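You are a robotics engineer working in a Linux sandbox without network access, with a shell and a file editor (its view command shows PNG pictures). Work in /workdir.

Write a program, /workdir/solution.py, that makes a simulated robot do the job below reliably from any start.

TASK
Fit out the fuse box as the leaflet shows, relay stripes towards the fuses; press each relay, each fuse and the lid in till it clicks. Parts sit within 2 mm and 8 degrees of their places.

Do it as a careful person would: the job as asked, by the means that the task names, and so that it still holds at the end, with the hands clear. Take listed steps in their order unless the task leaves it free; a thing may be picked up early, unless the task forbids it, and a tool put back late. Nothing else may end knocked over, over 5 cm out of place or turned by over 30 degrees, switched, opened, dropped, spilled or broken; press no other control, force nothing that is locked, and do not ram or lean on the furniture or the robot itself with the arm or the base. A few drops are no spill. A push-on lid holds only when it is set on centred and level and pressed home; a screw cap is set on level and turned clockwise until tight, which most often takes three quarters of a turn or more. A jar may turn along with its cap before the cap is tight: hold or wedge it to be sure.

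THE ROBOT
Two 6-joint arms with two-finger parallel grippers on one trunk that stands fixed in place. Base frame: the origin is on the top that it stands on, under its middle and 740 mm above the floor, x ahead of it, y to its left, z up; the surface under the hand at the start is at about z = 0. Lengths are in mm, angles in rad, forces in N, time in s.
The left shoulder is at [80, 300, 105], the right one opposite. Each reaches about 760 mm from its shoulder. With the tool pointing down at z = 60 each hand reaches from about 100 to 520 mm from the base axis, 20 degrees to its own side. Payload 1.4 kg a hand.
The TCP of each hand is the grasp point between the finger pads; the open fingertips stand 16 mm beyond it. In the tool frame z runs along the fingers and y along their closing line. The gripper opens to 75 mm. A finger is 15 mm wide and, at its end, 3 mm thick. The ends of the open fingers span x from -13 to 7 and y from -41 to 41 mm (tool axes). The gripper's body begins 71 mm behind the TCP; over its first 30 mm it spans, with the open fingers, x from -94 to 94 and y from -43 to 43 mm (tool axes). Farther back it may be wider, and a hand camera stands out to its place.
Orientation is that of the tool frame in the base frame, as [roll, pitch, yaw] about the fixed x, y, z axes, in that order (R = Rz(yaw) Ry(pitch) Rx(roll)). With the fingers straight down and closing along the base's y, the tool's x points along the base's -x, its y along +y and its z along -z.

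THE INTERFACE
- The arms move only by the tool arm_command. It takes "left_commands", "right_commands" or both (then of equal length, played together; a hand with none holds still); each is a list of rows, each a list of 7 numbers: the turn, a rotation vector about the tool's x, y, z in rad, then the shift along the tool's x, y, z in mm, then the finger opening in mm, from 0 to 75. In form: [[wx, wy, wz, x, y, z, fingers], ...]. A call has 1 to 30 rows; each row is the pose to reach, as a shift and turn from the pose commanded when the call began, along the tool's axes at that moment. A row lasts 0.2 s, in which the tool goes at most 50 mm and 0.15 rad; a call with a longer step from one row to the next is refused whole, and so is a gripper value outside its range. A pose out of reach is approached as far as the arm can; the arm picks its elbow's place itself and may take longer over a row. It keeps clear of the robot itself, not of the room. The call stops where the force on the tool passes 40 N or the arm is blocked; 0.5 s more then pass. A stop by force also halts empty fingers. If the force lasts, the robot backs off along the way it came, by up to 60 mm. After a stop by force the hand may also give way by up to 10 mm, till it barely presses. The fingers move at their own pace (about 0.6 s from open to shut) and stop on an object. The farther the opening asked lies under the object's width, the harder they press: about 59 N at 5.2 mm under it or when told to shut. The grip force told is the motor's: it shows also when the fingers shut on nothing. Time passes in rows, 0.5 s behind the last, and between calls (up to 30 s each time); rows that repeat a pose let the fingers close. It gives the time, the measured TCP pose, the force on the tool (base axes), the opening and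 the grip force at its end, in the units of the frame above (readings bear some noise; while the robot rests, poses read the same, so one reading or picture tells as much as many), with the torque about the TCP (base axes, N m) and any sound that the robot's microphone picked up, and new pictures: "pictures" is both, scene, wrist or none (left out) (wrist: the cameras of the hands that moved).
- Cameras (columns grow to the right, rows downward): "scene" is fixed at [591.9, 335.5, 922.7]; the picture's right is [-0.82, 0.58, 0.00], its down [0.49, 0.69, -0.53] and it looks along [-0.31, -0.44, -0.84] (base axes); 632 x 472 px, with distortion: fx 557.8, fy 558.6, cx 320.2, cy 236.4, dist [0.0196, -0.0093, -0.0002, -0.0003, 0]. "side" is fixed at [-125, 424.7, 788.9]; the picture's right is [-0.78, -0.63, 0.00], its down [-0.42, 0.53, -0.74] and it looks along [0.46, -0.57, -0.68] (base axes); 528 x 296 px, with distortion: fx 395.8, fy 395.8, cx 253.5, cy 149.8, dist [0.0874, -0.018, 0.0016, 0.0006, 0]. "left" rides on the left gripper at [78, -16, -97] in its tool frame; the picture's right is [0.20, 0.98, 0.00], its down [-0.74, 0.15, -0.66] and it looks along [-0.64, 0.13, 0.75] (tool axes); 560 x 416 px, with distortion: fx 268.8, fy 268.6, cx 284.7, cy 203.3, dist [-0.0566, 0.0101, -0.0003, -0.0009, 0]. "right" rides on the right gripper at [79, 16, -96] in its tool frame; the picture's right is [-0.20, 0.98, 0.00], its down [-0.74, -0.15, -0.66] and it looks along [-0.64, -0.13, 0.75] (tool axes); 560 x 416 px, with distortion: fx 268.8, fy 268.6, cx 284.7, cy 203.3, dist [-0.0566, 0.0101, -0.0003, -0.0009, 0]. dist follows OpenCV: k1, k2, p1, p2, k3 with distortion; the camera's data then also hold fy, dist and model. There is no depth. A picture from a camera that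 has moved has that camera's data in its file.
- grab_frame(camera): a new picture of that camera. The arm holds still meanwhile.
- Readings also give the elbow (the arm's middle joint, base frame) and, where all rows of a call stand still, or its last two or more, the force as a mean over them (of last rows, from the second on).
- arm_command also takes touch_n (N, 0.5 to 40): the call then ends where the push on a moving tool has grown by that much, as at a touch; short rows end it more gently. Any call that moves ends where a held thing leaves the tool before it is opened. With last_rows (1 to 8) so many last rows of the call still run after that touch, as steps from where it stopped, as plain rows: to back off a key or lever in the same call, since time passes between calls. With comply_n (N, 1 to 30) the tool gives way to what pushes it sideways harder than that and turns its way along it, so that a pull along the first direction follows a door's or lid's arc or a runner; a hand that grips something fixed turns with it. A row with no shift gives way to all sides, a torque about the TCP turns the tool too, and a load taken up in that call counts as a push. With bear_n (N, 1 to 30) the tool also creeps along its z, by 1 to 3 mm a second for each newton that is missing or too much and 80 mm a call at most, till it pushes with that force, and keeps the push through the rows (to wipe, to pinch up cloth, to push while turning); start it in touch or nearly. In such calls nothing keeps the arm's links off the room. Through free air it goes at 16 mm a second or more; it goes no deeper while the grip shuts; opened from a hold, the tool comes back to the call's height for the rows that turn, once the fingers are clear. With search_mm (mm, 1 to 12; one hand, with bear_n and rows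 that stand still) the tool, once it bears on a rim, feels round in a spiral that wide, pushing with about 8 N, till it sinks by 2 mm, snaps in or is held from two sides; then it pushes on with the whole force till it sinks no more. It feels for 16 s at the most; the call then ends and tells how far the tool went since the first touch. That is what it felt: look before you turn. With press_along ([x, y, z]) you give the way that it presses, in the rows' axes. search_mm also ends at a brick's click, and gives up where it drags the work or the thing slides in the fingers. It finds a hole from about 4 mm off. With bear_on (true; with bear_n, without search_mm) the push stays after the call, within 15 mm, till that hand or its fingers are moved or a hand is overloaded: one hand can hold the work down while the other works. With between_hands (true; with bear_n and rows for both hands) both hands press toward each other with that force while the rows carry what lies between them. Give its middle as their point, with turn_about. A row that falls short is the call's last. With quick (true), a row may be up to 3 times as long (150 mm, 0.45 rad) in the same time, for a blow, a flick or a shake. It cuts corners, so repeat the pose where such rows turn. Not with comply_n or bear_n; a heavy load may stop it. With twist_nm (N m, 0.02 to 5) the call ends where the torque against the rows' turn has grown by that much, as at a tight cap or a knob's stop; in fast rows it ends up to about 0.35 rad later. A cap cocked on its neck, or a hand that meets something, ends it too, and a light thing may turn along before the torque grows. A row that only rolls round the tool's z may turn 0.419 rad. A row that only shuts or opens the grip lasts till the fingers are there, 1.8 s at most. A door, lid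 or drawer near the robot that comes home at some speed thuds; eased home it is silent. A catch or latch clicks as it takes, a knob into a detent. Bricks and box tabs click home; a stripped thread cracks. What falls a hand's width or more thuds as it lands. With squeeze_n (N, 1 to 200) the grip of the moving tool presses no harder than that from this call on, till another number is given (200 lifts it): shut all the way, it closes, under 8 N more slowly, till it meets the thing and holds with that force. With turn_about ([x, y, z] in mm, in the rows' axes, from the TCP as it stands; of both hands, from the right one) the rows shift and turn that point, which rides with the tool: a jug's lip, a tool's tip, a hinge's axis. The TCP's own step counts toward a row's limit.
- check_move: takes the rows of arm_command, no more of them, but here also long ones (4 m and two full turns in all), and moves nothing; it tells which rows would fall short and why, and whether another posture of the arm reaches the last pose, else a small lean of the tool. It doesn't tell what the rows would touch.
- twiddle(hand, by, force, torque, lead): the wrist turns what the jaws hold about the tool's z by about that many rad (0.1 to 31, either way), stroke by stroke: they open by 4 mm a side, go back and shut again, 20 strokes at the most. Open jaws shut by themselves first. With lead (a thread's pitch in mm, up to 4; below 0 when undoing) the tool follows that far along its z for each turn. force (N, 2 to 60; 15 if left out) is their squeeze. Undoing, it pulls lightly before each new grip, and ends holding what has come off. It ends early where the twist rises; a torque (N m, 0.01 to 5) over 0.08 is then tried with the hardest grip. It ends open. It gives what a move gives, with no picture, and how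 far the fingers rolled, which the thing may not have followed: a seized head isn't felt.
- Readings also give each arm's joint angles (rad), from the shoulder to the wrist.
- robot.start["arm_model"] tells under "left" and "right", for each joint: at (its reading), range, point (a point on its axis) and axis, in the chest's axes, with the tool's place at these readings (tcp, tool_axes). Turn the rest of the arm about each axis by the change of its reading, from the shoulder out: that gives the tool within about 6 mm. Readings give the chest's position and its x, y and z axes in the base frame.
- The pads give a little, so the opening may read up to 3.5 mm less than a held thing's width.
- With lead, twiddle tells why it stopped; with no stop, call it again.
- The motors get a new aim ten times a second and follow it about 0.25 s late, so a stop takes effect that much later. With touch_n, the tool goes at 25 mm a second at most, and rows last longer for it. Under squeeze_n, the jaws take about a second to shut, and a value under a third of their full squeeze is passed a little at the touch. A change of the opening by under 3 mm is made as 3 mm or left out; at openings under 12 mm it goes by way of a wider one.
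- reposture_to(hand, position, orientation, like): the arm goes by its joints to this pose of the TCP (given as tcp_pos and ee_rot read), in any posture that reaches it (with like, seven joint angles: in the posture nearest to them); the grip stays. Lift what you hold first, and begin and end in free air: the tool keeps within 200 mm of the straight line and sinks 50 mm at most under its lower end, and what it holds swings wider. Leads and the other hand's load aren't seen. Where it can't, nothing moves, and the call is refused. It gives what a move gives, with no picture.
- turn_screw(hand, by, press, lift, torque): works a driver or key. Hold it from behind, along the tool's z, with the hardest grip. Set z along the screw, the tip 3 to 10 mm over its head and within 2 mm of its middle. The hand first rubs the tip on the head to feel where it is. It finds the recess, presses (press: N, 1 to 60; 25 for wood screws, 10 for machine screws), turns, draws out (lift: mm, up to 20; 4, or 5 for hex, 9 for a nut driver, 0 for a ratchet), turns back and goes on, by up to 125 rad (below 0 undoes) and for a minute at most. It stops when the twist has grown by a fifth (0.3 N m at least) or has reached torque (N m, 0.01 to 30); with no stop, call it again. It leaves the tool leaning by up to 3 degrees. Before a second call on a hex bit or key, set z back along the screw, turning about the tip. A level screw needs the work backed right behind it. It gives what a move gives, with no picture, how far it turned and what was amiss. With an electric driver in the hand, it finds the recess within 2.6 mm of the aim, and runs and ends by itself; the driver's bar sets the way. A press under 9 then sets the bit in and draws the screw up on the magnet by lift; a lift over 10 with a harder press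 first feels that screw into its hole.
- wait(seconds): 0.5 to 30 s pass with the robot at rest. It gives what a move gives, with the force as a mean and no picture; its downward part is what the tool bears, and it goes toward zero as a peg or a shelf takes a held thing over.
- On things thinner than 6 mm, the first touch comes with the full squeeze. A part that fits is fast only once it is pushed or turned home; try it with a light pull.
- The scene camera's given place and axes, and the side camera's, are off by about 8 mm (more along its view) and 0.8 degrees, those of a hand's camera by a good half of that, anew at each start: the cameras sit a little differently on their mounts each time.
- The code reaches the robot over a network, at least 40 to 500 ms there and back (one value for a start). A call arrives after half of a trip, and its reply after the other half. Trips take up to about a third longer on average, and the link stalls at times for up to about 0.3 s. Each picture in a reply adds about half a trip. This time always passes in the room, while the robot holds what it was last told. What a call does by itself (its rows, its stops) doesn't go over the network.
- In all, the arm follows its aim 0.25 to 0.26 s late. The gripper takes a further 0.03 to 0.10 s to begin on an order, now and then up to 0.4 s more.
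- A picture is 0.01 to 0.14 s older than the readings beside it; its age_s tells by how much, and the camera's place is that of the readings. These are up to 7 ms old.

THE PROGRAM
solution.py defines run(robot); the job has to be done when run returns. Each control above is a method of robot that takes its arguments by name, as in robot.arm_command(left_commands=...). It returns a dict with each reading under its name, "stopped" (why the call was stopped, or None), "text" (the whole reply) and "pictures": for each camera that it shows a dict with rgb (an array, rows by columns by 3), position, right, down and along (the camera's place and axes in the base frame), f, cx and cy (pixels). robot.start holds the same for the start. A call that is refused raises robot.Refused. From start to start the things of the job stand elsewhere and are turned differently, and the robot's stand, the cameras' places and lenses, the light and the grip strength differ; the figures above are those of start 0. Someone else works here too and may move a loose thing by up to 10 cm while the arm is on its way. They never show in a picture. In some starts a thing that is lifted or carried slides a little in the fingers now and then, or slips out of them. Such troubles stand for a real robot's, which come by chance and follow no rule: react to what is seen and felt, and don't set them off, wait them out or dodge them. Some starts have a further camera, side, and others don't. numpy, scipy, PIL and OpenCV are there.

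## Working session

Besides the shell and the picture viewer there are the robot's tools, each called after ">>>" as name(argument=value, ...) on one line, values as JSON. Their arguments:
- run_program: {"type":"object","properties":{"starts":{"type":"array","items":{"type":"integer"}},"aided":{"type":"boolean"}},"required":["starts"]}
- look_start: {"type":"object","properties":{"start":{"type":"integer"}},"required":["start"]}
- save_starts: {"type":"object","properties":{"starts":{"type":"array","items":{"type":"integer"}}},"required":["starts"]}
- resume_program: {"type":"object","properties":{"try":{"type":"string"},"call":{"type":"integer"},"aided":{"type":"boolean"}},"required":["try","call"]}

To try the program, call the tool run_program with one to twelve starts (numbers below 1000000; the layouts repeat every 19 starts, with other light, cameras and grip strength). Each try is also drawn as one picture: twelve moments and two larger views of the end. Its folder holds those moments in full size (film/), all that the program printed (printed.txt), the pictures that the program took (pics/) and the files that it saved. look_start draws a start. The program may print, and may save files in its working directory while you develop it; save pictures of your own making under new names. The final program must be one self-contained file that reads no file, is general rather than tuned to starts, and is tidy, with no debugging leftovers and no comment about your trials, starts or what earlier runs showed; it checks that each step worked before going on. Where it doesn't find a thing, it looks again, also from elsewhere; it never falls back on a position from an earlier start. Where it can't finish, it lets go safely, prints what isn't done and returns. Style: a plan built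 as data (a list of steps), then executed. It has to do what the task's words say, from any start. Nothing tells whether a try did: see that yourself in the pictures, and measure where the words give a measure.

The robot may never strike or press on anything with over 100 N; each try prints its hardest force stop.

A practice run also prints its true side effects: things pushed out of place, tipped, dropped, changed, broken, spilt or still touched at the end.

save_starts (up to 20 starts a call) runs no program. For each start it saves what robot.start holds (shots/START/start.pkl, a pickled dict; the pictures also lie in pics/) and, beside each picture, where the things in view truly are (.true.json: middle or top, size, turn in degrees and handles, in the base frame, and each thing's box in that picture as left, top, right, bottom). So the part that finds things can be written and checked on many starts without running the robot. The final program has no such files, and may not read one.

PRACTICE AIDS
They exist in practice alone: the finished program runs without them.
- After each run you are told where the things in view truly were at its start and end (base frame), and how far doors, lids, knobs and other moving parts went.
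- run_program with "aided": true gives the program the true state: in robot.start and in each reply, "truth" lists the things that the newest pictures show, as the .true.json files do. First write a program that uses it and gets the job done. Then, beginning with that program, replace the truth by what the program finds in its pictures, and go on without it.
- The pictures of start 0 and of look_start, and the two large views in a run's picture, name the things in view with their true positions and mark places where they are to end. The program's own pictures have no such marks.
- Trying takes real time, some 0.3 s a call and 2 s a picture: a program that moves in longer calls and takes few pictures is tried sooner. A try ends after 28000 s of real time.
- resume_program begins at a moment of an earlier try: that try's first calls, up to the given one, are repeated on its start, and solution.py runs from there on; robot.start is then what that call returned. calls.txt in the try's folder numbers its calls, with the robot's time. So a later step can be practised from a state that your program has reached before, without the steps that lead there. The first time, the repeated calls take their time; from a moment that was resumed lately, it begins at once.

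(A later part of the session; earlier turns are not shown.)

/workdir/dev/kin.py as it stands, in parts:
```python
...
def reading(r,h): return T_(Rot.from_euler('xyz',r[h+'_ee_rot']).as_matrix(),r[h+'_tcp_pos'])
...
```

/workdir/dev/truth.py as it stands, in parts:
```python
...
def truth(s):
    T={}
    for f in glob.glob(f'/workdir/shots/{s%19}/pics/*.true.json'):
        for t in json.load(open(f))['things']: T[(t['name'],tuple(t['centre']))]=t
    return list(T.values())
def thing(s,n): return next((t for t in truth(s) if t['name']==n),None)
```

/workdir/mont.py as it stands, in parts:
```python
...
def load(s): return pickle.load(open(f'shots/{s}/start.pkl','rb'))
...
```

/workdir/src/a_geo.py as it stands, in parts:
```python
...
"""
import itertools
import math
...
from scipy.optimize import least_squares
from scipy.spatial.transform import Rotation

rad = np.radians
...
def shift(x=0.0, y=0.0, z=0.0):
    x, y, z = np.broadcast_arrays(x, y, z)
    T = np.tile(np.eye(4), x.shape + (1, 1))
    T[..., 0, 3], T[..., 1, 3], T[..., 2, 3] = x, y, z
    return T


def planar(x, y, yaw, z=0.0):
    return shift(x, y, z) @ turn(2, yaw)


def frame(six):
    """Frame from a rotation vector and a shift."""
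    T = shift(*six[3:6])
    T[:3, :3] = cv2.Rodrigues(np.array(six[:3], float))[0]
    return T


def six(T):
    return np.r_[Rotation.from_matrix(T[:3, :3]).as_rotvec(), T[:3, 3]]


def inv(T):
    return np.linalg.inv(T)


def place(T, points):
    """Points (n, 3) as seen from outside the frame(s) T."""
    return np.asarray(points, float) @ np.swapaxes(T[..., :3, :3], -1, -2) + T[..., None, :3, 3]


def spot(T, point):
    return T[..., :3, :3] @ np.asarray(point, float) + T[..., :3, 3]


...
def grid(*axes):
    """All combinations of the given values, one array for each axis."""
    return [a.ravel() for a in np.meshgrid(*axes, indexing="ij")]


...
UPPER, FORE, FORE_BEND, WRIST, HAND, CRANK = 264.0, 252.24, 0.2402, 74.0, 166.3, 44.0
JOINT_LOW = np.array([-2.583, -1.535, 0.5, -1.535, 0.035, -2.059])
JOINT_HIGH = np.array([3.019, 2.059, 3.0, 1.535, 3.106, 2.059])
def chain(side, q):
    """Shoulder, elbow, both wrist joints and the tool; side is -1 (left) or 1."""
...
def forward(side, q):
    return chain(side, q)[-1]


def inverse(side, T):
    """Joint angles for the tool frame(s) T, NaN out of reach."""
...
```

View /workdir/v/a.png

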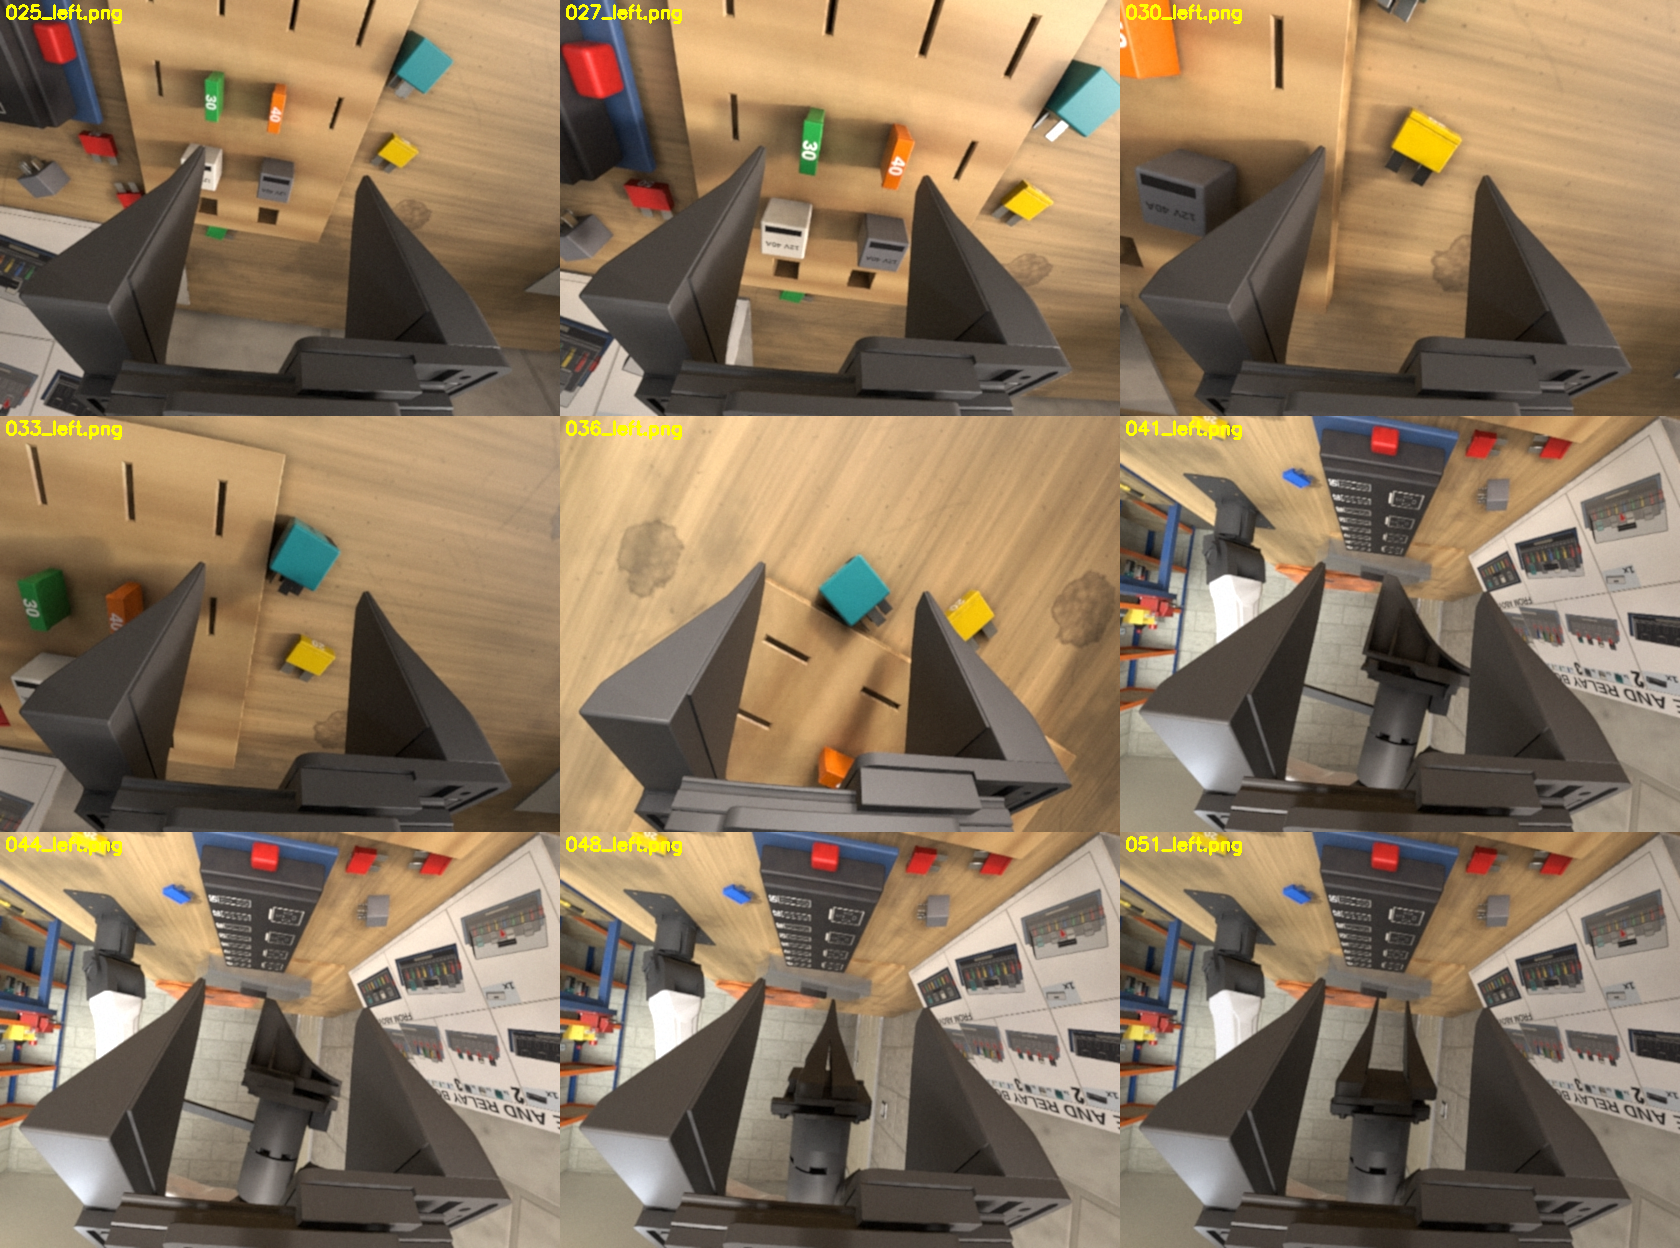

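```bash
cd /workdir; cat > src/b_facts.py <<'E'


# ------------------------------------------------------ the job and its things

FUSES = ("red", "yellow", "green", "blue", "yellow", "orange", "green", "red")  # from the red tab
RELAYS = ("grey", "white", "grey", "teal")

# The box's frame lies in the middle of its top, x away from the red tab, y towards the relays.
BOX_HEIGHT = 50.0
SOCKETS = {"fuse": [shift((i - 3.5) * 31, -27) for i in range(8)],
           "relay": [shift((i - 1.5) * 62, 30) for i in range(4)]}
OUTLINE = {"fuse": (5.95, 16.25), "relay": (15.7, 15.8)}  # half sizes of the printed frames

# A part's frame is its socket's when it is seated: z towards its head, the stripe at -y.
BODY = {"fuse": (9.0, 29.0, 21.6), "relay": (28.0, 28.0, 26.0)}
PINS = {"fuse": 12.4, "relay": 11.0}


class Trouble(Exception):
    """A step did not go as it should."""
E
cat > src/c_sight.py <<'E'


# ---------------------------------------------------------------- pictures

class Picture:
    """A picture, its lens and the camera's frame in the room."""

    def __init__(self, data, pose=None):
        self.rgb = np.asarray(data["rgb"])
        self.focal = np.array([data["f"], data.get("fy", data["f"])])
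        self.centre = np.array([data["cx"], data["cy"]])
        self.dist = np.array(data.get("dist", [0] * 5), float)
        if pose is None:
            u, _, v = np.linalg.svd(np.c_[data["right"], data["down"], data["along"]])
            pose = shift(*data["position"])
            pose[:3, :3] = u @ v
        self.pose = pose

    def project(self, local):
        """Pixels of points that are given in the camera's frame."""
        depth = np.maximum(local[..., 2], 1.0)
        x, y = local[..., 0] / depth, local[..., 1] / depth
        r = np.minimum(x * x + y * y, 3)
        k1, k2, p1, p2, k3 = self.dist
        g = 1 + r * (k1 + r * (k2 + r * k3))
        bent = np.stack([x * g + 2 * p1 * x * y + p2 * (r + 2 * x * x),
                         y * g + p1 * (r + 2 * y * y) + 2 * p2 * x * y], -1)
        return bent * self.focal + self.centre

    def pixels(self, points, thing=None):
        """Pixels of points of the room, or of a thing with the given frame."""
        seen = inv(self.pose)
        return self.project(place(seen if thing is None else seen @ thing, points))

    def rays(self, pixels):
        lens = np.array([[self.focal[0], 0, self.centre[0]], [0, self.focal[1], self.centre[1]], [0, 0, 1]])
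        flat = cv2.undistortPoints(np.array(pixels, float).reshape(-1, 1, 2), lens, self.dist).reshape(-1, 2)
        return np.c_[flat, np.ones(len(flat))] @ self.pose[:3, :3].T

    def at_height(self, pixels, z):
        rays = self.rays(pixels)
        return self.pose[:3, 3] + rays * (z - self.pose[2, 3]) / np.minimum(rays[:, 2:], -1e-3)

    def inside(self, pixels, rim=3):
        size = np.array(self.rgb.shape[1::-1])
        return ((pixels > rim) & (pixels < size - 1 - rim)).all(-1)

    def flatten(self, image, plane, half, step):
        """The image as it lies on the xy plane of a frame: rows along y, columns along x."""
        x, y = np.meshgrid(*(np.arange(step / 2 - h, h, step) for h in half))
        return sample(image, self.pixels(np.stack([x, y, 0 * x], -1).reshape(-1, 3), plane).reshape(*x.shape, 2))

    def across(self, thing, points, ways):
        """Pixels of points on a thing's lines, and the lines' normals in the picture."""
        at = self.pixels(points, thing)
        along = self.pixels(points + 0.3 * ways, thing) - at
        along /= np.linalg.norm(along, axis=-1, keepdims=True) + 1e-9
        return at, np.stack([along[..., 1], -along[..., 0]], -1)


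def sample(image, pixels, how=cv2.INTER_LINEAR):
    pixels = np.clip(pixels, -1e4, 1e4).astype(np.float32)
    return cv2.remap(image, pixels[..., 0], pixels[..., 1], how, borderMode=cv2.BORDER_REPLICATE)


def blur(image, sigma):
    return cv2.GaussianBlur(image, (0, 0), sigma)


def profiles(image, at, normals, reach):
    """Values across lines, four to the pixel, out to `reach` pixels on both sides."""
    steps = np.arange(-reach, reach + 0.01, 0.25)
    return sample(image, at[:, None] + normals[:, None] * steps[:, None], cv2.INTER_CUBIC)


def peaks(response):
    """Offset from the middle, in pixels, and height of the peak of each profile."""
    rows = np.arange(len(response))
    k = np.clip(response.argmax(1), 2, response.shape[1] - 3)
    a, b, c = (response[rows, k + d] for d in (-2, 0, 2))
    fine = np.clip((a - c) / np.minimum(a - 2 * b + c, -1e-6), -2, 2)
    return (k + fine - (response.shape[1] - 1) / 2) / 4, b


# --------------------------------------------------------- the print of the box

def print_lines():
    points, ways = [], []
    for kind, (a, b) in OUTLINE.items():
        for socket in SOCKETS[kind]:
            lines = [((s * a, t * (b - 2.5), 0), (0, 1, 0)) for s in (-1, 1) for t in np.linspace(-1, 1, 12)]
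            lines += [((t * (a - 2.5), b, 0), (1, 0, 0)) for t in np.linspace(-1, 1, round(a * 0.75))]
            points += [spot(socket, point) for point, _ in lines]
            ways += [way for _, way in lines]
    return np.array(points), np.array(ways, float)


def drawing(half, step, shapes):
    """Rectangles (x, y, half width, half height, value), laid out as Picture.flatten does."""
    image = np.zeros((round(half[1] * 8), round(half[0] * 8)), np.float32)
    for x, y, a, b, value in shapes:
        rows, columns = ([round(4 * (c + h + s * r)) for s in (-1, 1)]
                         for c, h, r in ((y, half[1], b), (x, half[0], a)))
        image[slice(*rows), slice(*columns)] = value
    return cv2.resize(image, None, fx=0.25 / step, fy=0.25 / step, interpolation=cv2.INTER_AREA)


def print_shapes():
    shapes = []
    for kind, (a, b) in OUTLINE.items():
        for socket in SOCKETS[kind]:
            x, y = socket[:2, 3]
            shapes += [(x, y, a + 0.6, b + 0.6, 1), (x, y, a - 0.6, b - 0.6, 0)]
            shapes.append((x, y - 21, 5, 3, 0.5) if kind == "fuse" else (x, y - 18.7, 11, 1.2, 1))
    return shapes


PRINT_POINTS, PRINT_WAYS = print_lines()
PRINT_HALF = np.array([128, 56])


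def track_print(picture, box, usable, reaches=(3, 1.5, 1.5)):
    """Fits the box's frame to the white lines; gives it, the lines' count and their weight."""
    grey = blur(picture.rgb.astype(np.float32).mean(2), 0.6)
    for reach in reaches:
        at, normals = picture.across(box, PRINT_POINTS, PRINT_WAYS)
        cut = profiles(grey, at, normals, reach + 2)
        offsets, heights = peaks(cut[:, 8:-8] - np.maximum(cut[:, :-16], cut[:, 16:]))
        found = usable & picture.inside(at) & (heights > 10)
        if found.sum() < 30:
            return box, 0, None
        offsets, _ = peaks(2 * cut[:, 8:-8] - cut[:, :-16] - cut[:, 16:])
        points, normals, goal = PRINT_POINTS[found], normals[found], (at + normals * offsets[:, None])[found]
        fit = least_squares(lambda x: ((picture.pixels(points, box @ frame(x)) - goal) * normals).sum(1),
                            np.zeros(6), loss="cauchy", f_scale=reach / 5, x_scale=[0.01] * 3 + [1] * 3, max_nfev=15)
        box = box @ frame(fit.x)
    return box, int((abs(fit.fun) < 0.5).sum()), fit.jac.T @ fit.jac / 0.5 ** 2


def seek_print(picture, box, usable, play):
    """As track_print, for a box that may be `play` mm from where it is thought to be."""
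    light = np.log(picture.rgb.astype(np.float32).min(2) + 25)
    pattern = drawing(PRINT_HALF, 1, print_shapes())
    pattern = blur(pattern, 1.5) - blur(pattern, 4)
    matches = []
    for yaw, z in zip(*grid(rad(np.arange(-play // 8, play // 8 + 1) * 1.5), np.arange(-(play // 16), play // 16 + 1) * 9)):
        plane = box @ planar(0, 0, yaw, z)
        flat = picture.flatten(light, plane, PRINT_HALF + play, 1)
        score = cv2.matchTemplate(np.clip(blur(flat, 1) - blur(flat, 3), -0.1, 0.15), pattern, cv2.TM_CCORR)
        _, best, _, (x, y) = cv2.minMaxLoc(score)
        matches.append((best, plane @ shift(x - play, y - play)))
    matches.sort(key=lambda match: -match[0])
    fits = [track_print(picture, plane, usable, (5, 3, 1.5)) for _, plane in matches[:4]]
    box = max(fits, key=lambda fit: fit[1])[0]
    slips = [x for x in (0, -31, 31, -62, 62) if abs(x) < 1.5 * play]
    return max((track_print(picture, box @ shift(x), usable) for x in slips), key=lambda fit: fit[1])


# ------------------------------------------------- the hand in its own camera

MOUNTS = {"left": frame([*rad([-34.35, -27.97, 74.71]), 78.1, -16.2, -96.25]),
          "right": frame([*rad([-29.5, -36.25, 96.8]), 78.1, 16.2, -96.25])}
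TIP = 16.0  # the fingertips' distance beyond the TCP


def finger_lines(opening):
    """Points on the outline of both fingers as the hand's camera sees them, and its direction."""
    corners = [(-37, 1.4, -18), (-20.2, 0.1, 0), (-6, 0, TIP), (5, 0, TIP), (5, 2.8, TIP), (5, 7.63, -10.8), (5, 16.55, -32)]
    spans = [(0.05, 0.95, 6), (0.05, 0.85, 6), (0.3, 0.7, 3), (0.35, 0.65, 4), (0.12, 0.85, 8), (0.15, 1, 8)]
    points, ways = [], []
    for side in (-1, 1):
        line = (np.array(corners) + [0, opening / 2, 0]) * [1, side, 1]
        for a, b, span in zip(line, line[1:], spans):
            points += [a + (b - a) * t for t in np.linspace(*span)]
            ways += [side * (b - a) / np.linalg.norm(b - a)] * span[2]
    return np.array(points), np.array(ways)


def fit_mount(pictures, mount, opening):
    """The camera's true frame on the tool, from the outline of the fingers; also the share that fits."""
    points, ways = finger_lines(opening)
    warm = blur(np.median([p.rgb.astype(np.float32) @ np.float32([1, 0.3, -0.3]) for p in pictures], 0), 0.6)
    view = copy.copy(pictures[0])
    view.pose = mount
    _, normals = view.across(None, points, ways)
    slips = np.stack(grid(np.arange(-11, 11.1, 0.75), np.arange(-11, 11.1, 0.75), np.arange(-14, 14.1, 2)), -1)
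    at = view.project(place(inv(mount), points) - slips[:, None])
    soft = blur(warm, 1.2)
    rise = sample(soft, at + normals) - sample(soft, at - normals)
    x = np.r_[0, 0, 0, slips[np.clip(rise, 0, 16).sum(1).argmax()]]
    spread = np.array([0.005, 0.005, 0.005, 3, 3, 5])
    for reach in (4, 2, 1.5):
        view.pose = mount @ frame(x)
        at, normals = view.across(None, points, ways)
        cut = profiles(warm, at, normals, reach + 1.5)
        offsets, heights = peaks(cut[:, 8:] - cut[:, :-8])
        goal = at + normals * offsets[:, None]

        def misses(x):
            seen = view.project(place(inv(mount @ frame(x)), points))
            return np.r_[((seen - goal) * normals).sum(1) * (heights > 8), 0.15 * x / spread]

        fit = least_squares(misses, x, loss="soft_l1", f_scale=reach / 6, x_scale="jac")
        x = fit.x
    return mount @ frame(x), np.mean((abs(fit.fun[:-6]) < 0.4) & (heights > 8))
E
sed -i 's/^import itertools/import copy\nimport itertools/; s/^from scipy.spatial.transform import Rotation/from scipy.sparse.csgraph import dijkstra\nfrom scipy.spatial.transform import Rotation/' src/a_geo.py
cat > src/d_arm.py <<'E'


# -------------------------------------------------------------------- an arm

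SAG = rad([0.05, 0.16, 0.4, 0.2])  # of joints 2 to 5, for each unit of their load
PLAY = rad(0.11)  # of the first joint, to either side
ERROR_SPREAD = np.r_[rad([2.2] * 6), rad([0.35] * 3), [1.2] * 3, SAG * 0.25]
OPEN = 75.0


def bend(q, lag, errors):
    """How far the joints truly are from their readings: offsets, sag under load and play."""
    pitch = q[..., 1:4].sum(-1)
    wrist = np.sin(pitch) * (0.9 + 0.7 * np.sin(q[..., 4]))
    elbow = 5 * np.sin(q[..., 1] + q[..., 2] - FORE_BEND) + wrist
    loads = np.stack([8 * np.sin(q[..., 1]) + elbow, elbow, wrist, -np.cos(q[..., 4]) * np.cos(pitch)], -1)
    out = np.zeros_like(q) + errors[:6]
    out[..., 0] += lag
    out[..., 1:5] += loads * (SAG + errors[12:])
    return out


class Arm:
    """An arm's state and error model. Frames are true ones, joint angles are as read."""

    def __init__(self, name):
        self.name, self.side = name, {"left": -1, "right": 1}[name]
        self.errors = np.zeros(len(ERROR_SPREAD))
        self.mount = MOUNTS[name]
        self.q, self.lag = None, 0.0
        self.jaws = OPEN  # the opening asked for
        self.load = None  # what it carries

    def read(self, reply):
        self.reading = shift(*reply[self.name + "_tcp_pos"])
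        self.reading[:3, :3] = Rotation.from_euler("xyz", reply[self.name + "_ee_rot"]).as_matrix()
        q = inverse(self.side, self.reading)
        self.passed([q if np.isfinite(q).all() else np.delete(reply[self.name + "_joint angles"], 2)])
        self.opening = reply[self.name + "_opening"]
        self.force = np.array(reply[self.name + "_wrist_force"])

    def passed(self, path):
        for q in path:
            if self.q is not None:
                self.lag = np.clip(self.lag - (q[0] - self.q[0]), -PLAY, PLAY)
            self.q = q

    def links(self, q):
        *links, tool = chain(self.side, q + bend(q, self.lag, self.errors))
        return *links, tool @ frame(self.errors[6:12])

    @property
    def tool(self):
        return self.links(self.q)[-1]

    def joints(self, T):
        """The readings at which the tool is truly at the frame(s) T."""
        true = inverse(self.side, T @ inv(frame(self.errors[6:12])))
        lag = np.clip(self.lag - (true[..., 0] - self.errors[0] - self.lag - self.q[0]), -PLAY, PLAY)
        return true - bend(true - bend(true, lag, self.errors), lag, self.errors)

    def slack(self, T):
        q = self.joints(T)
        return np.minimum(slack(q), slack(q + self.errors[:6]) + 0.03)

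    def rows(self, path):
        """Rows for arm_command that lead through the given joint angles."""
        steps = inv(self.reading) @ forward(self.side, path)
        return [[*six(step).tolist(), float(self.jaws)] for step in steps]


def calibrate(arms, boxes, views):
    """Fits the arms' errors and the places the box has had to all views of its print."""
    count = len(ERROR_SPREAD)
    groups = [(arm, [view for view in views if view["arm"] == arm.name]) for arm in arms]
    groups = [(k, arm, {key: np.array([view[key] for view in own]) for key in own[0]})
              for k, (arm, own) in enumerate(groups) if own]
    boxes = np.array(boxes)

    def unpack(x):
        moves = x[2 * count:].reshape(-1, 3)
        return x[:2 * count].reshape(2, -1) * ERROR_SPREAD, boxes @ planar(moves[:, 0], moves[:, 1], moves[:, 2] / 100)

    def misses(x):
        errors, places = unpack(x)
        out = [x[:2 * count] * 0.7, x[2 * count:] / 40]
        for k, arm, own in groups:
            tools = forward(arm.side, own["q"] + bend(own["q"], own["lag"], errors[k])) @ frame(errors[k][6:12])
            miss = inv(tools @ arm.mount @ own["seen"]) @ places[own["place"]]
            miss = np.c_[Rotation.from_matrix(miss[:, :3, :3]).as_rotvec(), miss[:, :3, 3]]
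            out.append((own["weight"] @ miss[..., None]).ravel())
        return np.concatenate(out)

    start = np.r_[np.ravel([arm.errors / ERROR_SPREAD for arm in arms]), np.zeros(3 * len(boxes))]
    fit = least_squares(misses, start, loss="soft_l1", f_scale=2, max_nfev=12)
    errors, places = unpack(fit.x)
    for arm, own in zip(arms, errors):
        arm.errors = own
    return list(places)


def view_weight(tool, box, sharpness):
    """Whitens a view's miss, in the box's frame: the picture's own blur plus the arm's scatter."""
    T = inv(box) @ tool
    carry = np.kron(np.eye(2), T[:3, :3])
    carry[3:, :3] = np.cross(T[:3, 3], T[:3, :3].T).T
    scatter = carry @ np.diag(np.r_[rad([0.15] * 3), [0.4] * 3] ** 2) @ carry.T
    return np.linalg.cholesky(inv(inv(sharpness + 1e-3 * np.eye(6)) + scatter)).T
E
cat > src/e_room.py <<'E'


# ------------------------------------------------------------ keeping clear

def finger_balls():
    """One finger as balls (x, y, z, radius), y counted from its pad."""
    balls = []
    for z in (14.6, 12, 9, 6, 2, -2, -7, -12, -18, -25, -33, -42, -52):
        radius = np.interp(-z, [-16, 10.8, 32, 52], [1.4, 3.8, 8.3, 12])
        back = np.interp(-z, [-16, 0, 18, 52], [-6, -20.2, -37, -92])
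        xs = np.linspace(back + radius, 5 - radius, 2 + int((5 - back) / (1.3 * radius + 2.5)))
        balls += [(x, radius, z, radius) for x in xs]
    return np.array(balls)


FINGER_BALLS = finger_balls()
HAND_BALLS = np.array(
    [(x, y, -80, 19) for x in (-88, -64, -38, -12) for y in (-32, -11, 11, 32)]
    + [(-44, 0, z, 34) for z in (-115, -140, -165)]
    + [(x, 0, z, 24) for x, z in ((0, -125), (25, -135), (52, -135))]
    + [(84, y, z, 24) for y in (-12, 12) for z in (-106, -126)], float)
LINK_BALLS = [np.array(balls, float) for balls in (
    [(0, 0, z, 48) for z in (-60, -10)] + [(0, 0, z, 42) for z in np.linspace(40, UPPER, 6)],
    [(-x, 0, z, 40) for x, z in zip((35, 45, 35, 25, 10), np.linspace(45, FORE - 10, 5))],
    [(0, 0, -z, 38) for z in (0, 37, WRIST)])]


def hand_balls(opening):
    finger = FINGER_BALLS + [0, opening / 2, 0, 0]
    return np.vstack([finger, finger * [1, -1, 1, 1], HAND_BALLS])


def block(T, low, high):
    """A cuboid between two corners, given in the frame T, as its middle's frame and its half sizes."""
    low, high = np.array(low, float), np.array(high, float)
    return T @ shift(*(low + high) / 2), (high - low) / 2


def block_balls(blocks, radius):
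    """Balls that fill the given blocks."""
    balls = []
    for T, half in blocks:
        r = min(radius, half.min())
        axes = (np.linspace(r - h, h - r, 1 + math.ceil((h - r) / max(r, 2))) for h in half)
        points = place(T, np.stack(grid(*axes), -1))
        balls.append(np.c_[points, np.full(len(points), r)])
    return np.vstack(balls)


def distance(points, radii, blocks):
    """For each set of balls (..., n, 3), the least distance to any block."""
    least = np.full(points.shape[:-2], 999.0)
    points = points.astype(np.float32)
    for T, half in blocks:
        out = abs((points - T[:3, 3].astype(np.float32)) @ T[:3, :3].astype(np.float32)) - half.astype(np.float32)
        x, y, z = np.moveaxis(out, -1, 0)
        inner = np.minimum(np.maximum(np.maximum(x, y), z), 0)
        outer = np.sqrt(np.maximum(x, 0) ** 2 + np.maximum(y, 0) ** 2 + np.maximum(z, 0) ** 2)
        least = np.minimum(least, (inner + outer - radii).min(-1))
    return least


def apart(points, radii, others, other_radii):
    """For each set of balls (..., n, 3), the least distance to the other balls (m, 3)."""
    squares = (points ** 2).sum(-1)[..., None] - 2 * points @ others.T + (others ** 2).sum(-1)
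    return ((np.sqrt(np.maximum(squares, 0)) - other_radii).min(-1) - radii).min(-1)


def arm_balls(arm, q, extra=None):
    """Middles and radii of the balls of an arm at the joint angles q; the first two are its base."""
    shoulder, elbow, pitch, _, tool = arm.links(np.asarray(q))
    hand = hand_balls(max(arm.jaws, arm.opening))
    hand = hand if extra is None else np.vstack([hand, extra])
    sets = list(zip((shoulder, elbow, pitch, tool), LINK_BALLS + [hand]))
    points = np.concatenate([place(T, balls[:, :3]) for T, balls in sets], -2)
    points[..., :2, :] = [(60, -300 * arm.side, 30), (60, -300 * arm.side, 85)]
    return points, np.concatenate([balls[:, 3] for _, balls in sets])


def route(start, goal, room_at, margin, seed):
    """Joint angles from start to goal between which the straight ways keep `margin` mm clear."""
    random = np.random.default_rng(seed)
    weights = np.array([1, 1, 1, 0.6, 0.5, 0.3])
    ends = np.array([start, goal])
    tight = room_at(ends) - 2

    def clear(a, b):
        way = np.linspace(a, b, 3 + int(abs((b - a) * weights).max() / 0.035))
        near = np.linalg.norm((way[:, None] - ends) * weights, axis=-1)
        return (room_at(way) >= np.minimum(margin, (tight + 60 * near).min(1))).all()

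    if clear(start, goal):
        return [start, goal]
    for spread in (0.25, 0.45, 0.8):
        nodes = start + (goal - start) * np.clip(random.uniform(-0.4, 1.4, (160, 1)), 0, 1)
        nodes += random.normal(size=nodes.shape) * spread * random.uniform(0.3, 1, (len(nodes), 1))
        nodes = np.clip(nodes, JOINT_LOW + [0.2, 0.2, 0.15, 0.15, 0.3, 0.1], JOINT_HIGH - [0.2, 0.2, 0.2, 0.15, 0.3, 0.1])
        nodes = np.vstack([ends, nodes[room_at(nodes) > margin + 5][:70]])
        costs = np.linalg.norm((nodes[:, None] - nodes) * weights, axis=-1) + 0.15
        costs[0, 1] = costs[1, 0] = 0
        passed = set()
        for _ in range(150):
            lengths, before = dijkstra(costs, indices=1, return_predecessors=True)
            if np.isinf(lengths[0]):
                break
            way = [0]
            while way[-1] != 1:
                way.append(before[way[-1]])
            for a, b in zip(way, way[1:]):
                if (a, b) not in passed and not clear(nodes[a], nodes[b]):
                    costs[a, b] = costs[b, a] = 0
                    break
                passed.add((a, b))
            else:
                return list(nodes[way])
    raise Trouble("no free way")
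E
cat > dev/build.sh <<'E'
#!/bin/bash
cd /workdir; cat src/[a-z]_*.py > dev/lib.py; python3 -m pyflakes dev/lib.py 2>/dev/null; python3 -c "import sys; sys.path.insert(0,'dev'); import lib"
E
chmod +x dev/build.sh; dev/build.sh
cat > t.py <<'E'
import sys,pickle,time; sys.path.insert(0,'dev')
from lib import *
import lib, kin, truth
np.set_printoptions(precision=2,suppress=True,linewidth=170)
for run,s in (('005_start3',3),('005_start4',4)):
    L=pickle.load(open(f'runs/{run}/log.pkl','rb'))
    arms={n:Arm(n) for n in ('left','right')}
    b=truth.thing(s,'fuse box'); B0=planar(*b['centre'][:2],rad(b['yaw']),50); boxes=[B0@planar(8,-9,.03)]; views=[]
    for n,a in arms.items():
        ps=[Picture(l[2]['pictures'][n]) for l in L if l[1]==n][:5]
        a.mount,share=fit_mount(ps,MOUNTS[n],75); print(n,share,six(inv(MOUNTS[n])@a.mount)*([57.3]*3+[1]*3), six(inv(MOUNTS[n])@fit_mount(ps[:1],MOUNTS[n],75)[0])*([57.3]*3+[1]*3))
    for i,(tag,c,r,cmd,rd) in enumerate(L):
        if c not in arms: continue
        for a in arms.values(): a.read(rd)
        a=arms[c]; p=Picture(r['pictures'][c],a.tool@a.mount); k=sum(v['arm']==c for v in views); t=time.time()
        B,n,H=seek_print(p,boxes[0],np.ones(len(PRINT_POINTS),bool),48 if k<3 else 16)
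        d=six(inv(boxes[0])@B)*([57.3]*3+[1]*3); t1=time.time()
        if n>60:
            views.append(dict(arm=c,q=a.q,lag=a.lag,seen=inv(p.pose)@B,place=0,weight=view_weight(a.tool,B,H)))
            boxes=calibrate(list(arms.values()),boxes,views)
        if k<8 or k%6==0: print(c,k,n,d,'%.2f %.2f'%(t1-t,time.time()-t1),six(inv(B0)@boxes[0])[2:5]*[57.3,1,1])
    print([a.errors/ERROR_SPREAD for a in arms.values()])
E
OMP_NUM_THREADS=1 python3 t.py
```

```text
left 0.7714285714285715 [  0.03   0.09  -0.19  -0.77  -3.86 -10.36] [ -1.12   1.89  -0.94  -5.69  -5.34 -11.65]
right 0.6285714285714286 [-1.14 -1.32  0.62  3.36 -0.67 -4.15] [-0.48  0.23 -0.23 -1.01  0.51 -4.3 ]
right 0 343 [ 1.58 -0.31 -3.   -9.65  9.84 -2.61] 0.64 0.09 [-1.19  4.13 -7.77]
right 1 219 [-0.91  1.09 -0.16 -4.74 -4.84  0.65] 0.62 0.09 [-0.92 -0.76 -6.55]
right 2 367 [-0.29  1.12  0.51 -1.42  2.01  2.78] 0.64 0.07 [ 0.4  -0.38 -6.32]
right 3 346 [-0.13  0.04 -0.16  0.05 -0.65 -1.39] 0.14 0.05 [ 0.4  -0.85 -6.33]
right 4 359 [-0.   -0.1   0.05 -0.03  0.04  0.09] 0.15 0.05 [ 0.43 -1.02 -6.28]
right 5 296 [ 0.01 -0.   -0.02  0.55  0.47 -0.07] 0.14 0.04 [ 0.43 -0.93 -6.27]
right 6 316 [-0.26 -0.2   0.18  0.36 -1.34  0.02] 0.14 0.04 [ 0.33 -1.02 -6.18]
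right 7 290 [ 0.05  0.08  0.05 -0.98  0.92  0.43] 0.14 0.05 [ 0.37 -1.06 -6.16]
right 12 343 [ 0.03  0.03  0.08 -0.36 -0.14 -0.31] 0.14 0.04 [ 0.34 -1.64 -5.99]
right 18 276 [-0.39 -0.07  0.16  0.28 -2.54 -1.91] 0.13 0.05 [ 0.43 -1.91 -6.01]
right 24 301 [-0.07  0.09  0.08 -0.23 -1.33 -0.03] 0.15 0.06 [ 0.49 -2.08 -6.18]
right 30 344 [-0.09 -0.02  0.06 -0.33 -0.36  0.06] 0.14 0.04 [ 0.48 -2.03 -6.18]
left 0 294 [-1.51  1.66 -2.1  -4.25  7.03 -6.53] 0.61 0.17 [ 0.43 -1.79 -5.68]
left 1 249 [-0.69  0.99 -0.49  4.52 -5.79 -7.52] 0.57 0.21 [-1.09  4.84  1.17]
left 2 221 [ 0.02  0.16 -0.05  0.85 -1.02  0.43] 0.57 0.12 [-1.13  5.13  1.36]
left 3 359 [-0.26  0.29 -0.14  1.   -1.67  1.33] 0.13 0.12 [-0.83  3.82  0.03]
left 4 256 [-0.28 -0.01 -0.16  1.62 -0.45  0.39] 0.13 0.10 [-0.87  4.07  0.22]
left 5 345 [-0.47  0.02  0.02  0.03 -0.66  0.87] 0.13 0.08 [-0.83  3.84  0.03]
left 6 368 [-0.29 -0.2  -0.03  0.59 -0.47 -0.01] 0.15 0.08 [-0.88  4.03  0.25]
left 7 277 [-0.33 -0.04  0.04  0.13  0.24 -0.23] 0.14 0.08 [-0.88  4.08  0.25]
left 12 284 [-0.13 -0.16 -0.   -0.09 -0.02 -0.14] 0.13 0.08 [-0.9   4.1   0.35]
left 18 356 [ 0.03 -0.02 -0.06 -0.04 -0.08 -0.21] 0.13 0.06 [-0.87  3.94  0.2 ]
[array([ 0.31, -0.09, -0.2 , -0.39,  0.23,  0.66,  0.45,  0.13, -0.05,  0.88, -0.22, -0.88, -0.55, -1.34, -1.39,  0.3 ]), array([-0.64, -0.07, -0.3 ,  0.4 , -0.25, -0.81, -2.08,  1.72, -0.29,  1.2 ,  0.75, -0.42, -1.35,  1.1 ,  0.9 ,  1.37])]
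left 0.9428571428571428 [-0.32 -0.03 -0.06 -0.21 -0.82 -2.72] [-0.72 -0.8   0.33  1.99 -1.38 -3.38]
right 0.8285714285714286 [-0.38  0.36 -0.34  3.82  1.06 -4.7 ] [-0.28  0.56 -0.41  3.26  1.27 -4.69]
right 0 364 [  2.68   0.91  -4.58 -11.19   9.49  -3.46] 0.59 0.09 [ -2.26   4.72 -11.11]
right 1 152 [-1.43 -1.42  0.11 -0.37 -8.27  3.  ] 0.61 0.10 [ 0.31 -0.48 -8.04]
right 2 368 [-0.    0.23 -0.26  0.97  2.73  1.98] 0.60 0.07 [ 0.63 -0.83 -7.87]
right 3 354 [-0.22 -0.   -0.24  0.53 -0.44 -1.16] 0.14 0.07 [ 0.75 -1.01 -7.89]
right 4 362 [-0.11 -0.13  0.1   0.06 -0.09  0.12] 0.14 0.05 [ 0.77 -1.14 -7.8 ]
right 5 315 [-0.06 -0.02 -0.12  1.21  0.11 -0.14] 0.13 0.07 [ 0.69 -0.88 -7.86]
right 6 334 [-0.14 -0.11 -0.05  1.29 -0.27  0.71] 0.13 0.05 [ 0.57 -0.91 -7.75]
right 7 348 [-0.14  0.03  0.07 -0.67  0.78  0.06] 0.13 0.04 [ 0.63 -0.97 -7.65]
right 12 307 [-0.1   0.12 -0.01 -0.29  0.81 -0.15] 0.13 0.05 [ 0.5  -1.38 -7.49]
right 18 339 [-0.37 -0.16  0.26 -0.53 -2.74 -1.8 ] 0.13 0.07 [ 0.59 -2.04 -6.91]
right 24 264 [-0.12  0.08 -0.04  0.18 -0.81 -0.2 ] 0.13 0.05 [ 0.66 -2.26 -6.87]
right 30 311 [-0.19  0.03  0.1  -0.51 -0.57 -0.07] 0.13 0.04 [ 0.69 -2.2  -6.95]
left 0 309 [ -2.48   5.22  -1.15 -20.37  15.68 -12.46] 0.60 0.16 [ 0.66 -2.2  -6.77]
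left 1 177 [-4.38  0.76 -1.41 14.16 -4.71 -0.09] 0.56 0.21 [-3.06 14.43  6.61]
left 2 158 [ 0.16  0.14  0.04  0.98 -1.07  0.15] 0.60 0.09 [-3.07 14.58  6.64]
left 3 356 [-0.27  0.35 -0.26  1.48 -1.11  2.06] 0.13 0.14 [-2.7  12.93  5.36]
left 4 231 [-0.81 -0.11 -0.16  3.09  0.5   0.35] 0.14 0.11 [-2.84 13.67  5.86]
left 5 356 [-0.67  0.06 -0.02  1.31 -0.21  1.57] 0.13 0.13 [-2.7  12.98  5.38]
left 6 367 [-0.54 -0.25 -0.08  0.34  0.11 -0.41] 0.14 0.08 [-2.75 13.23  5.56]
left 7 219 [-0.46 -0.07 -0.07  0.56 -0.   -0.52] 0.14 0.07 [-2.78 13.39  5.65]
left 12 324 [-0.23 -0.03  0.01 -0.07 -0.54 -0.27] 0.13 0.09 [-2.75 13.21  5.54]
left 18 334 [ 0.12  0.04  0.03 -0.39 -0.37 -0.44] 0.13 0.10 [-2.65 12.95  5.22]
[array([ 0.86, -0.09, -0.49, -1.87, -0.41, -0.01,  0.23,  0.41,  0.09,  1.16, -0.39, -1.23,  0.02, -0.7 , -1.65, -0.53]), array([-1.57,  0.03, -0.47,  0.64, -0.75, -1.87,  0.21, -0.07, -0.32,  0.76,  0.32, -0.79, -0.92,  1.35,  0.96,  0.13])]
```

```bash
cd /workdir; cat > t.py <<'E'
import sys,pickle,time; sys.path.insert(0,'dev')
from lib import *
import lib, kin, truth
np.set_printoptions(precision=2,suppress=True,linewidth=170)
D=[]
for run,s in (('005_start3',3),('005_start4',4)):
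    L=pickle.load(open(f'runs/{run}/log.pkl','rb')); st=pickle.load(open(f'shots/{s}/start.pkl','rb'))
    arms={n:Arm(n) for n in ('left','right')}
    b=truth.thing(s,'fuse box'); B0=planar(*b['centre'][:2],rad(b['yaw']),50); boxes=[B0]; views=[]
    for n,a in arms.items():
        a.mount,share=fit_mount([Picture(st['pictures'][n])],MOUNTS[n],75); print(n,share,six(inv(MOUNTS[n])@a.mount)*([57.3]*3+[1]*3))
    for i,(tag,c,r,cmd,rd) in enumerate(L):
        if c not in arms: continue
        for a in arms.values(): a.read(rd)
        a=arms[c]; p=Picture(r['pictures'][c],a.tool@a.mount); k=sum(v['arm']==c for v in views); t=time.time()
        B,n,H=seek_print(p,boxes[0],np.ones(len(PRINT_POINTS),bool),48 if k<3 else 16)
        if n>60:
            views.append(dict(arm=c,q=a.q,lag=a.lag,seen=inv(p.pose)@B,place=0,weight=view_weight(a.tool,B,H)))
            if k<4: boxes=calibrate(list(arms.values()),boxes,views)
    D.append((arms,B0,views))
pickle.dump(D,open('v/views.pkl','wb'))
E
OMP_NUM_THREADS=1 python3 t.py
cat > t3.py <<'E'
import sys,pickle,time; sys.path.insert(0,'dev')
from lib import *
np.set_printoptions(precision=2,suppress=True,linewidth=170)
D=pickle.load(open('v/views.pkl','rb'))
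for arms,B0,views in D:
  for free,ext in ((1,0),(0,0),(1,1),(0,1),(0,2)):
    def f(x):
        B=B0@planar(x[32]*free,x[33]*free,x[34]/100*free); out=[x[:32]*.7,x[32:35]/40,x[35:]*.7]
        for k,a in enumerate(arms.values()):
            e=x[16*k:16*k+16]*ERROR_SPREAD; own=[v for v in views if v['arm']==a.name]; own={key:np.array([v[key] for v in own]) for key in own[0]}
            T=forward(a.side,own['q']+bend(own['q'],own['lag'],e))@frame(e[6:12]); S=own['seen'].copy(); S[:,:3,3]*=1+x[35+k]*.005*(ext>0)
            if ext>1: T=shift(60,-300*a.side)@frame(x[37+6*k:43+6*k]*[.005,.005,.005,3,3,3])@shift(-60,300*a.side)@T
            m=inv(T@a.mount@S)@B; m=np.c_[Rotation.from_matrix(m[:,:3,:3]).as_rotvec(),m[:,:3,3]]
            out.append((own['weight']@m[...,None]).ravel())
        return np.concatenate(out)
    r=least_squares(f,np.zeros(49)); C=np.sqrt(np.diag(inv(r.jac.T@r.jac)))
    print(free,ext,'chi2 %.0f n %d'%(2*r.cost,len(r.fun)),'box',r.x[32:35],'sd',C[32:35],'scale',r.x[35:37]*.5); print('  ',r.x[:12],r.x[16:28]); 
    if ext>1: print(r.x[37:]*([.29]*3+[3]*3+[.29]*3+[3]*3))
E
OMP_NUM_THREADS=1 python3 t3.py
```

```text
left 0.9571428571428572 [  0.02   0.16  -0.26  -0.97  -3.97 -10.12]
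right 0.9714285714285714 [-0.54  0.2  -0.23 -0.91  0.39 -4.3 ]
left 1.0 [-0.25  0.16 -0.11 -0.65 -0.61 -2.92]
right 0.9714285714285714 [-0.56  0.22 -0.36  4.16  0.76 -4.77]
1 0 chi2 251 n 409 box [ 4.05  0.29 -1.54] sd [0.35 0.32 0.11] scale [0. 0.]
   [ 0.31 -0.09 -0.2  -0.39  0.23  0.62  0.47  0.16 -0.05  0.97 -0.24 -1.06] [-0.65 -0.07 -0.32  0.41 -0.25 -0.1  -0.08  0.41 -0.1   0.8   0.39 -0.47]
0 0 chi2 449 n 409 box [0. 0. 0.] sd [40. 40. 40.] scale [0. 0.]
   [ 0.18 -0.5   0.47 -0.6   0.24  0.87  0.49  0.03 -0.12  0.82 -0.08 -2.72] [-0.41  0.27 -0.78  0.54 -0.24 -0.24  0.01  0.57 -0.13  0.87  0.43  0.78]
1 1 chi2 249 n 409 box [ 3.93  0.35 -1.53] sd [0.36 0.33 0.11] scale [-0.04  0.18]
   [ 0.3  -0.09 -0.19 -0.39  0.22  0.62  0.47  0.16 -0.05  0.94 -0.23 -1.01] [-0.65 -0.06 -0.36  0.42 -0.25 -0.1  -0.08  0.41 -0.11  0.93  0.43 -0.62]
0 1 chi2 436 n 409 box [-0. -0.  0.] sd [40. 40. 40.] scale [-0.12  0.43]
   [ 0.18 -0.49  0.46 -0.6   0.24  0.87  0.49  0.03 -0.13  0.73 -0.04 -2.55] [-0.41  0.24 -0.82  0.56 -0.24 -0.24  0.01  0.55 -0.16  1.18  0.53  0.28]
0 2 chi2 113 n 409 box [ 0. -0.  0.] sd [40. 40. 40.] scale [-0.12 -0.05]
   [-0.   -0.11 -0.09 -0.39  0.11  0.75  0.49  0.14 -0.13  0.76  0.03 -1.24] [-0.13 -0.21 -0.24  0.71 -0.4   0.04 -0.18  0.39 -0.    0.6   0.03 -1.46]
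[ 0.19 -0.38  0.   -2.78  1.32 -0.62 -0.28 -0.44 -0.    7.16 -0.91 -4.58]
1 0 chi2 360 n 409 box [13.01  5.14 -4.58] sd [0.36 0.31 0.11] scale [0. 0.]
   [ 0.86 -0.08 -0.44 -1.88 -0.41 -0.08  0.48  0.17  0.12  1.08 -0.46 -1.21] [-1.57  0.04 -0.49  0.64 -0.75 -1.9  -0.23  0.36 -0.38  0.8   0.35 -0.71]
0 0 chi2 2294 n 409 box [0. 0. 0.] sd [40. 40. 40.] scale [0. 0.]
   [ 0.82 -1.69  2.29 -2.76 -0.29  0.94  0.54 -0.37 -0.2   0.47  0.24 -8.25] [-0.49  0.54 -1.13  0.81 -0.74 -2.   -0.09  0.61 -0.39  0.86  0.32  0.98]
1 1 chi2 352 n 409 box [12.83  5.25 -4.55] sd [0.37 0.32 0.11] scale [-0.22  0.31]
   [ 0.85 -0.07 -0.45 -1.88 -0.41 -0.08  0.48  0.16  0.1   0.92 -0.39 -0.9 ] [-1.56  0.06 -0.57  0.67 -0.75 -1.89 -0.22  0.37 -0.39  1.02  0.41 -0.95]
0 1 chi2 2243 n 409 box [0. 0. 0.] sd [40. 40. 40.] scale [-0.74  0.62]
   [ 0.83 -1.62  2.2  -2.74 -0.29  0.94  0.55 -0.39 -0.26 -0.08  0.5  -7.08] [-0.48  0.54 -1.23  0.85 -0.74 -1.98 -0.08  0.61 -0.42  1.31  0.46  0.31]
0 2 chi2 163 n 409 box [-0.  0. -0.] sd [40. 40. 40.] scale [-0.16  0.09]
   [-0.11  0.05 -0.29 -1.93 -0.59  0.2   0.47  0.03 -0.04  0.79  0.06 -1.3 ] [-0.22 -0.01 -0.47  0.97 -0.88 -1.74 -0.36  0.37 -0.27  0.71 -0.03 -1.73]
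[  0.22  -0.76   0.   -17.93   3.78  -0.11  -0.2   -0.51  -0.01   7.68   0.03  -4.71]
```

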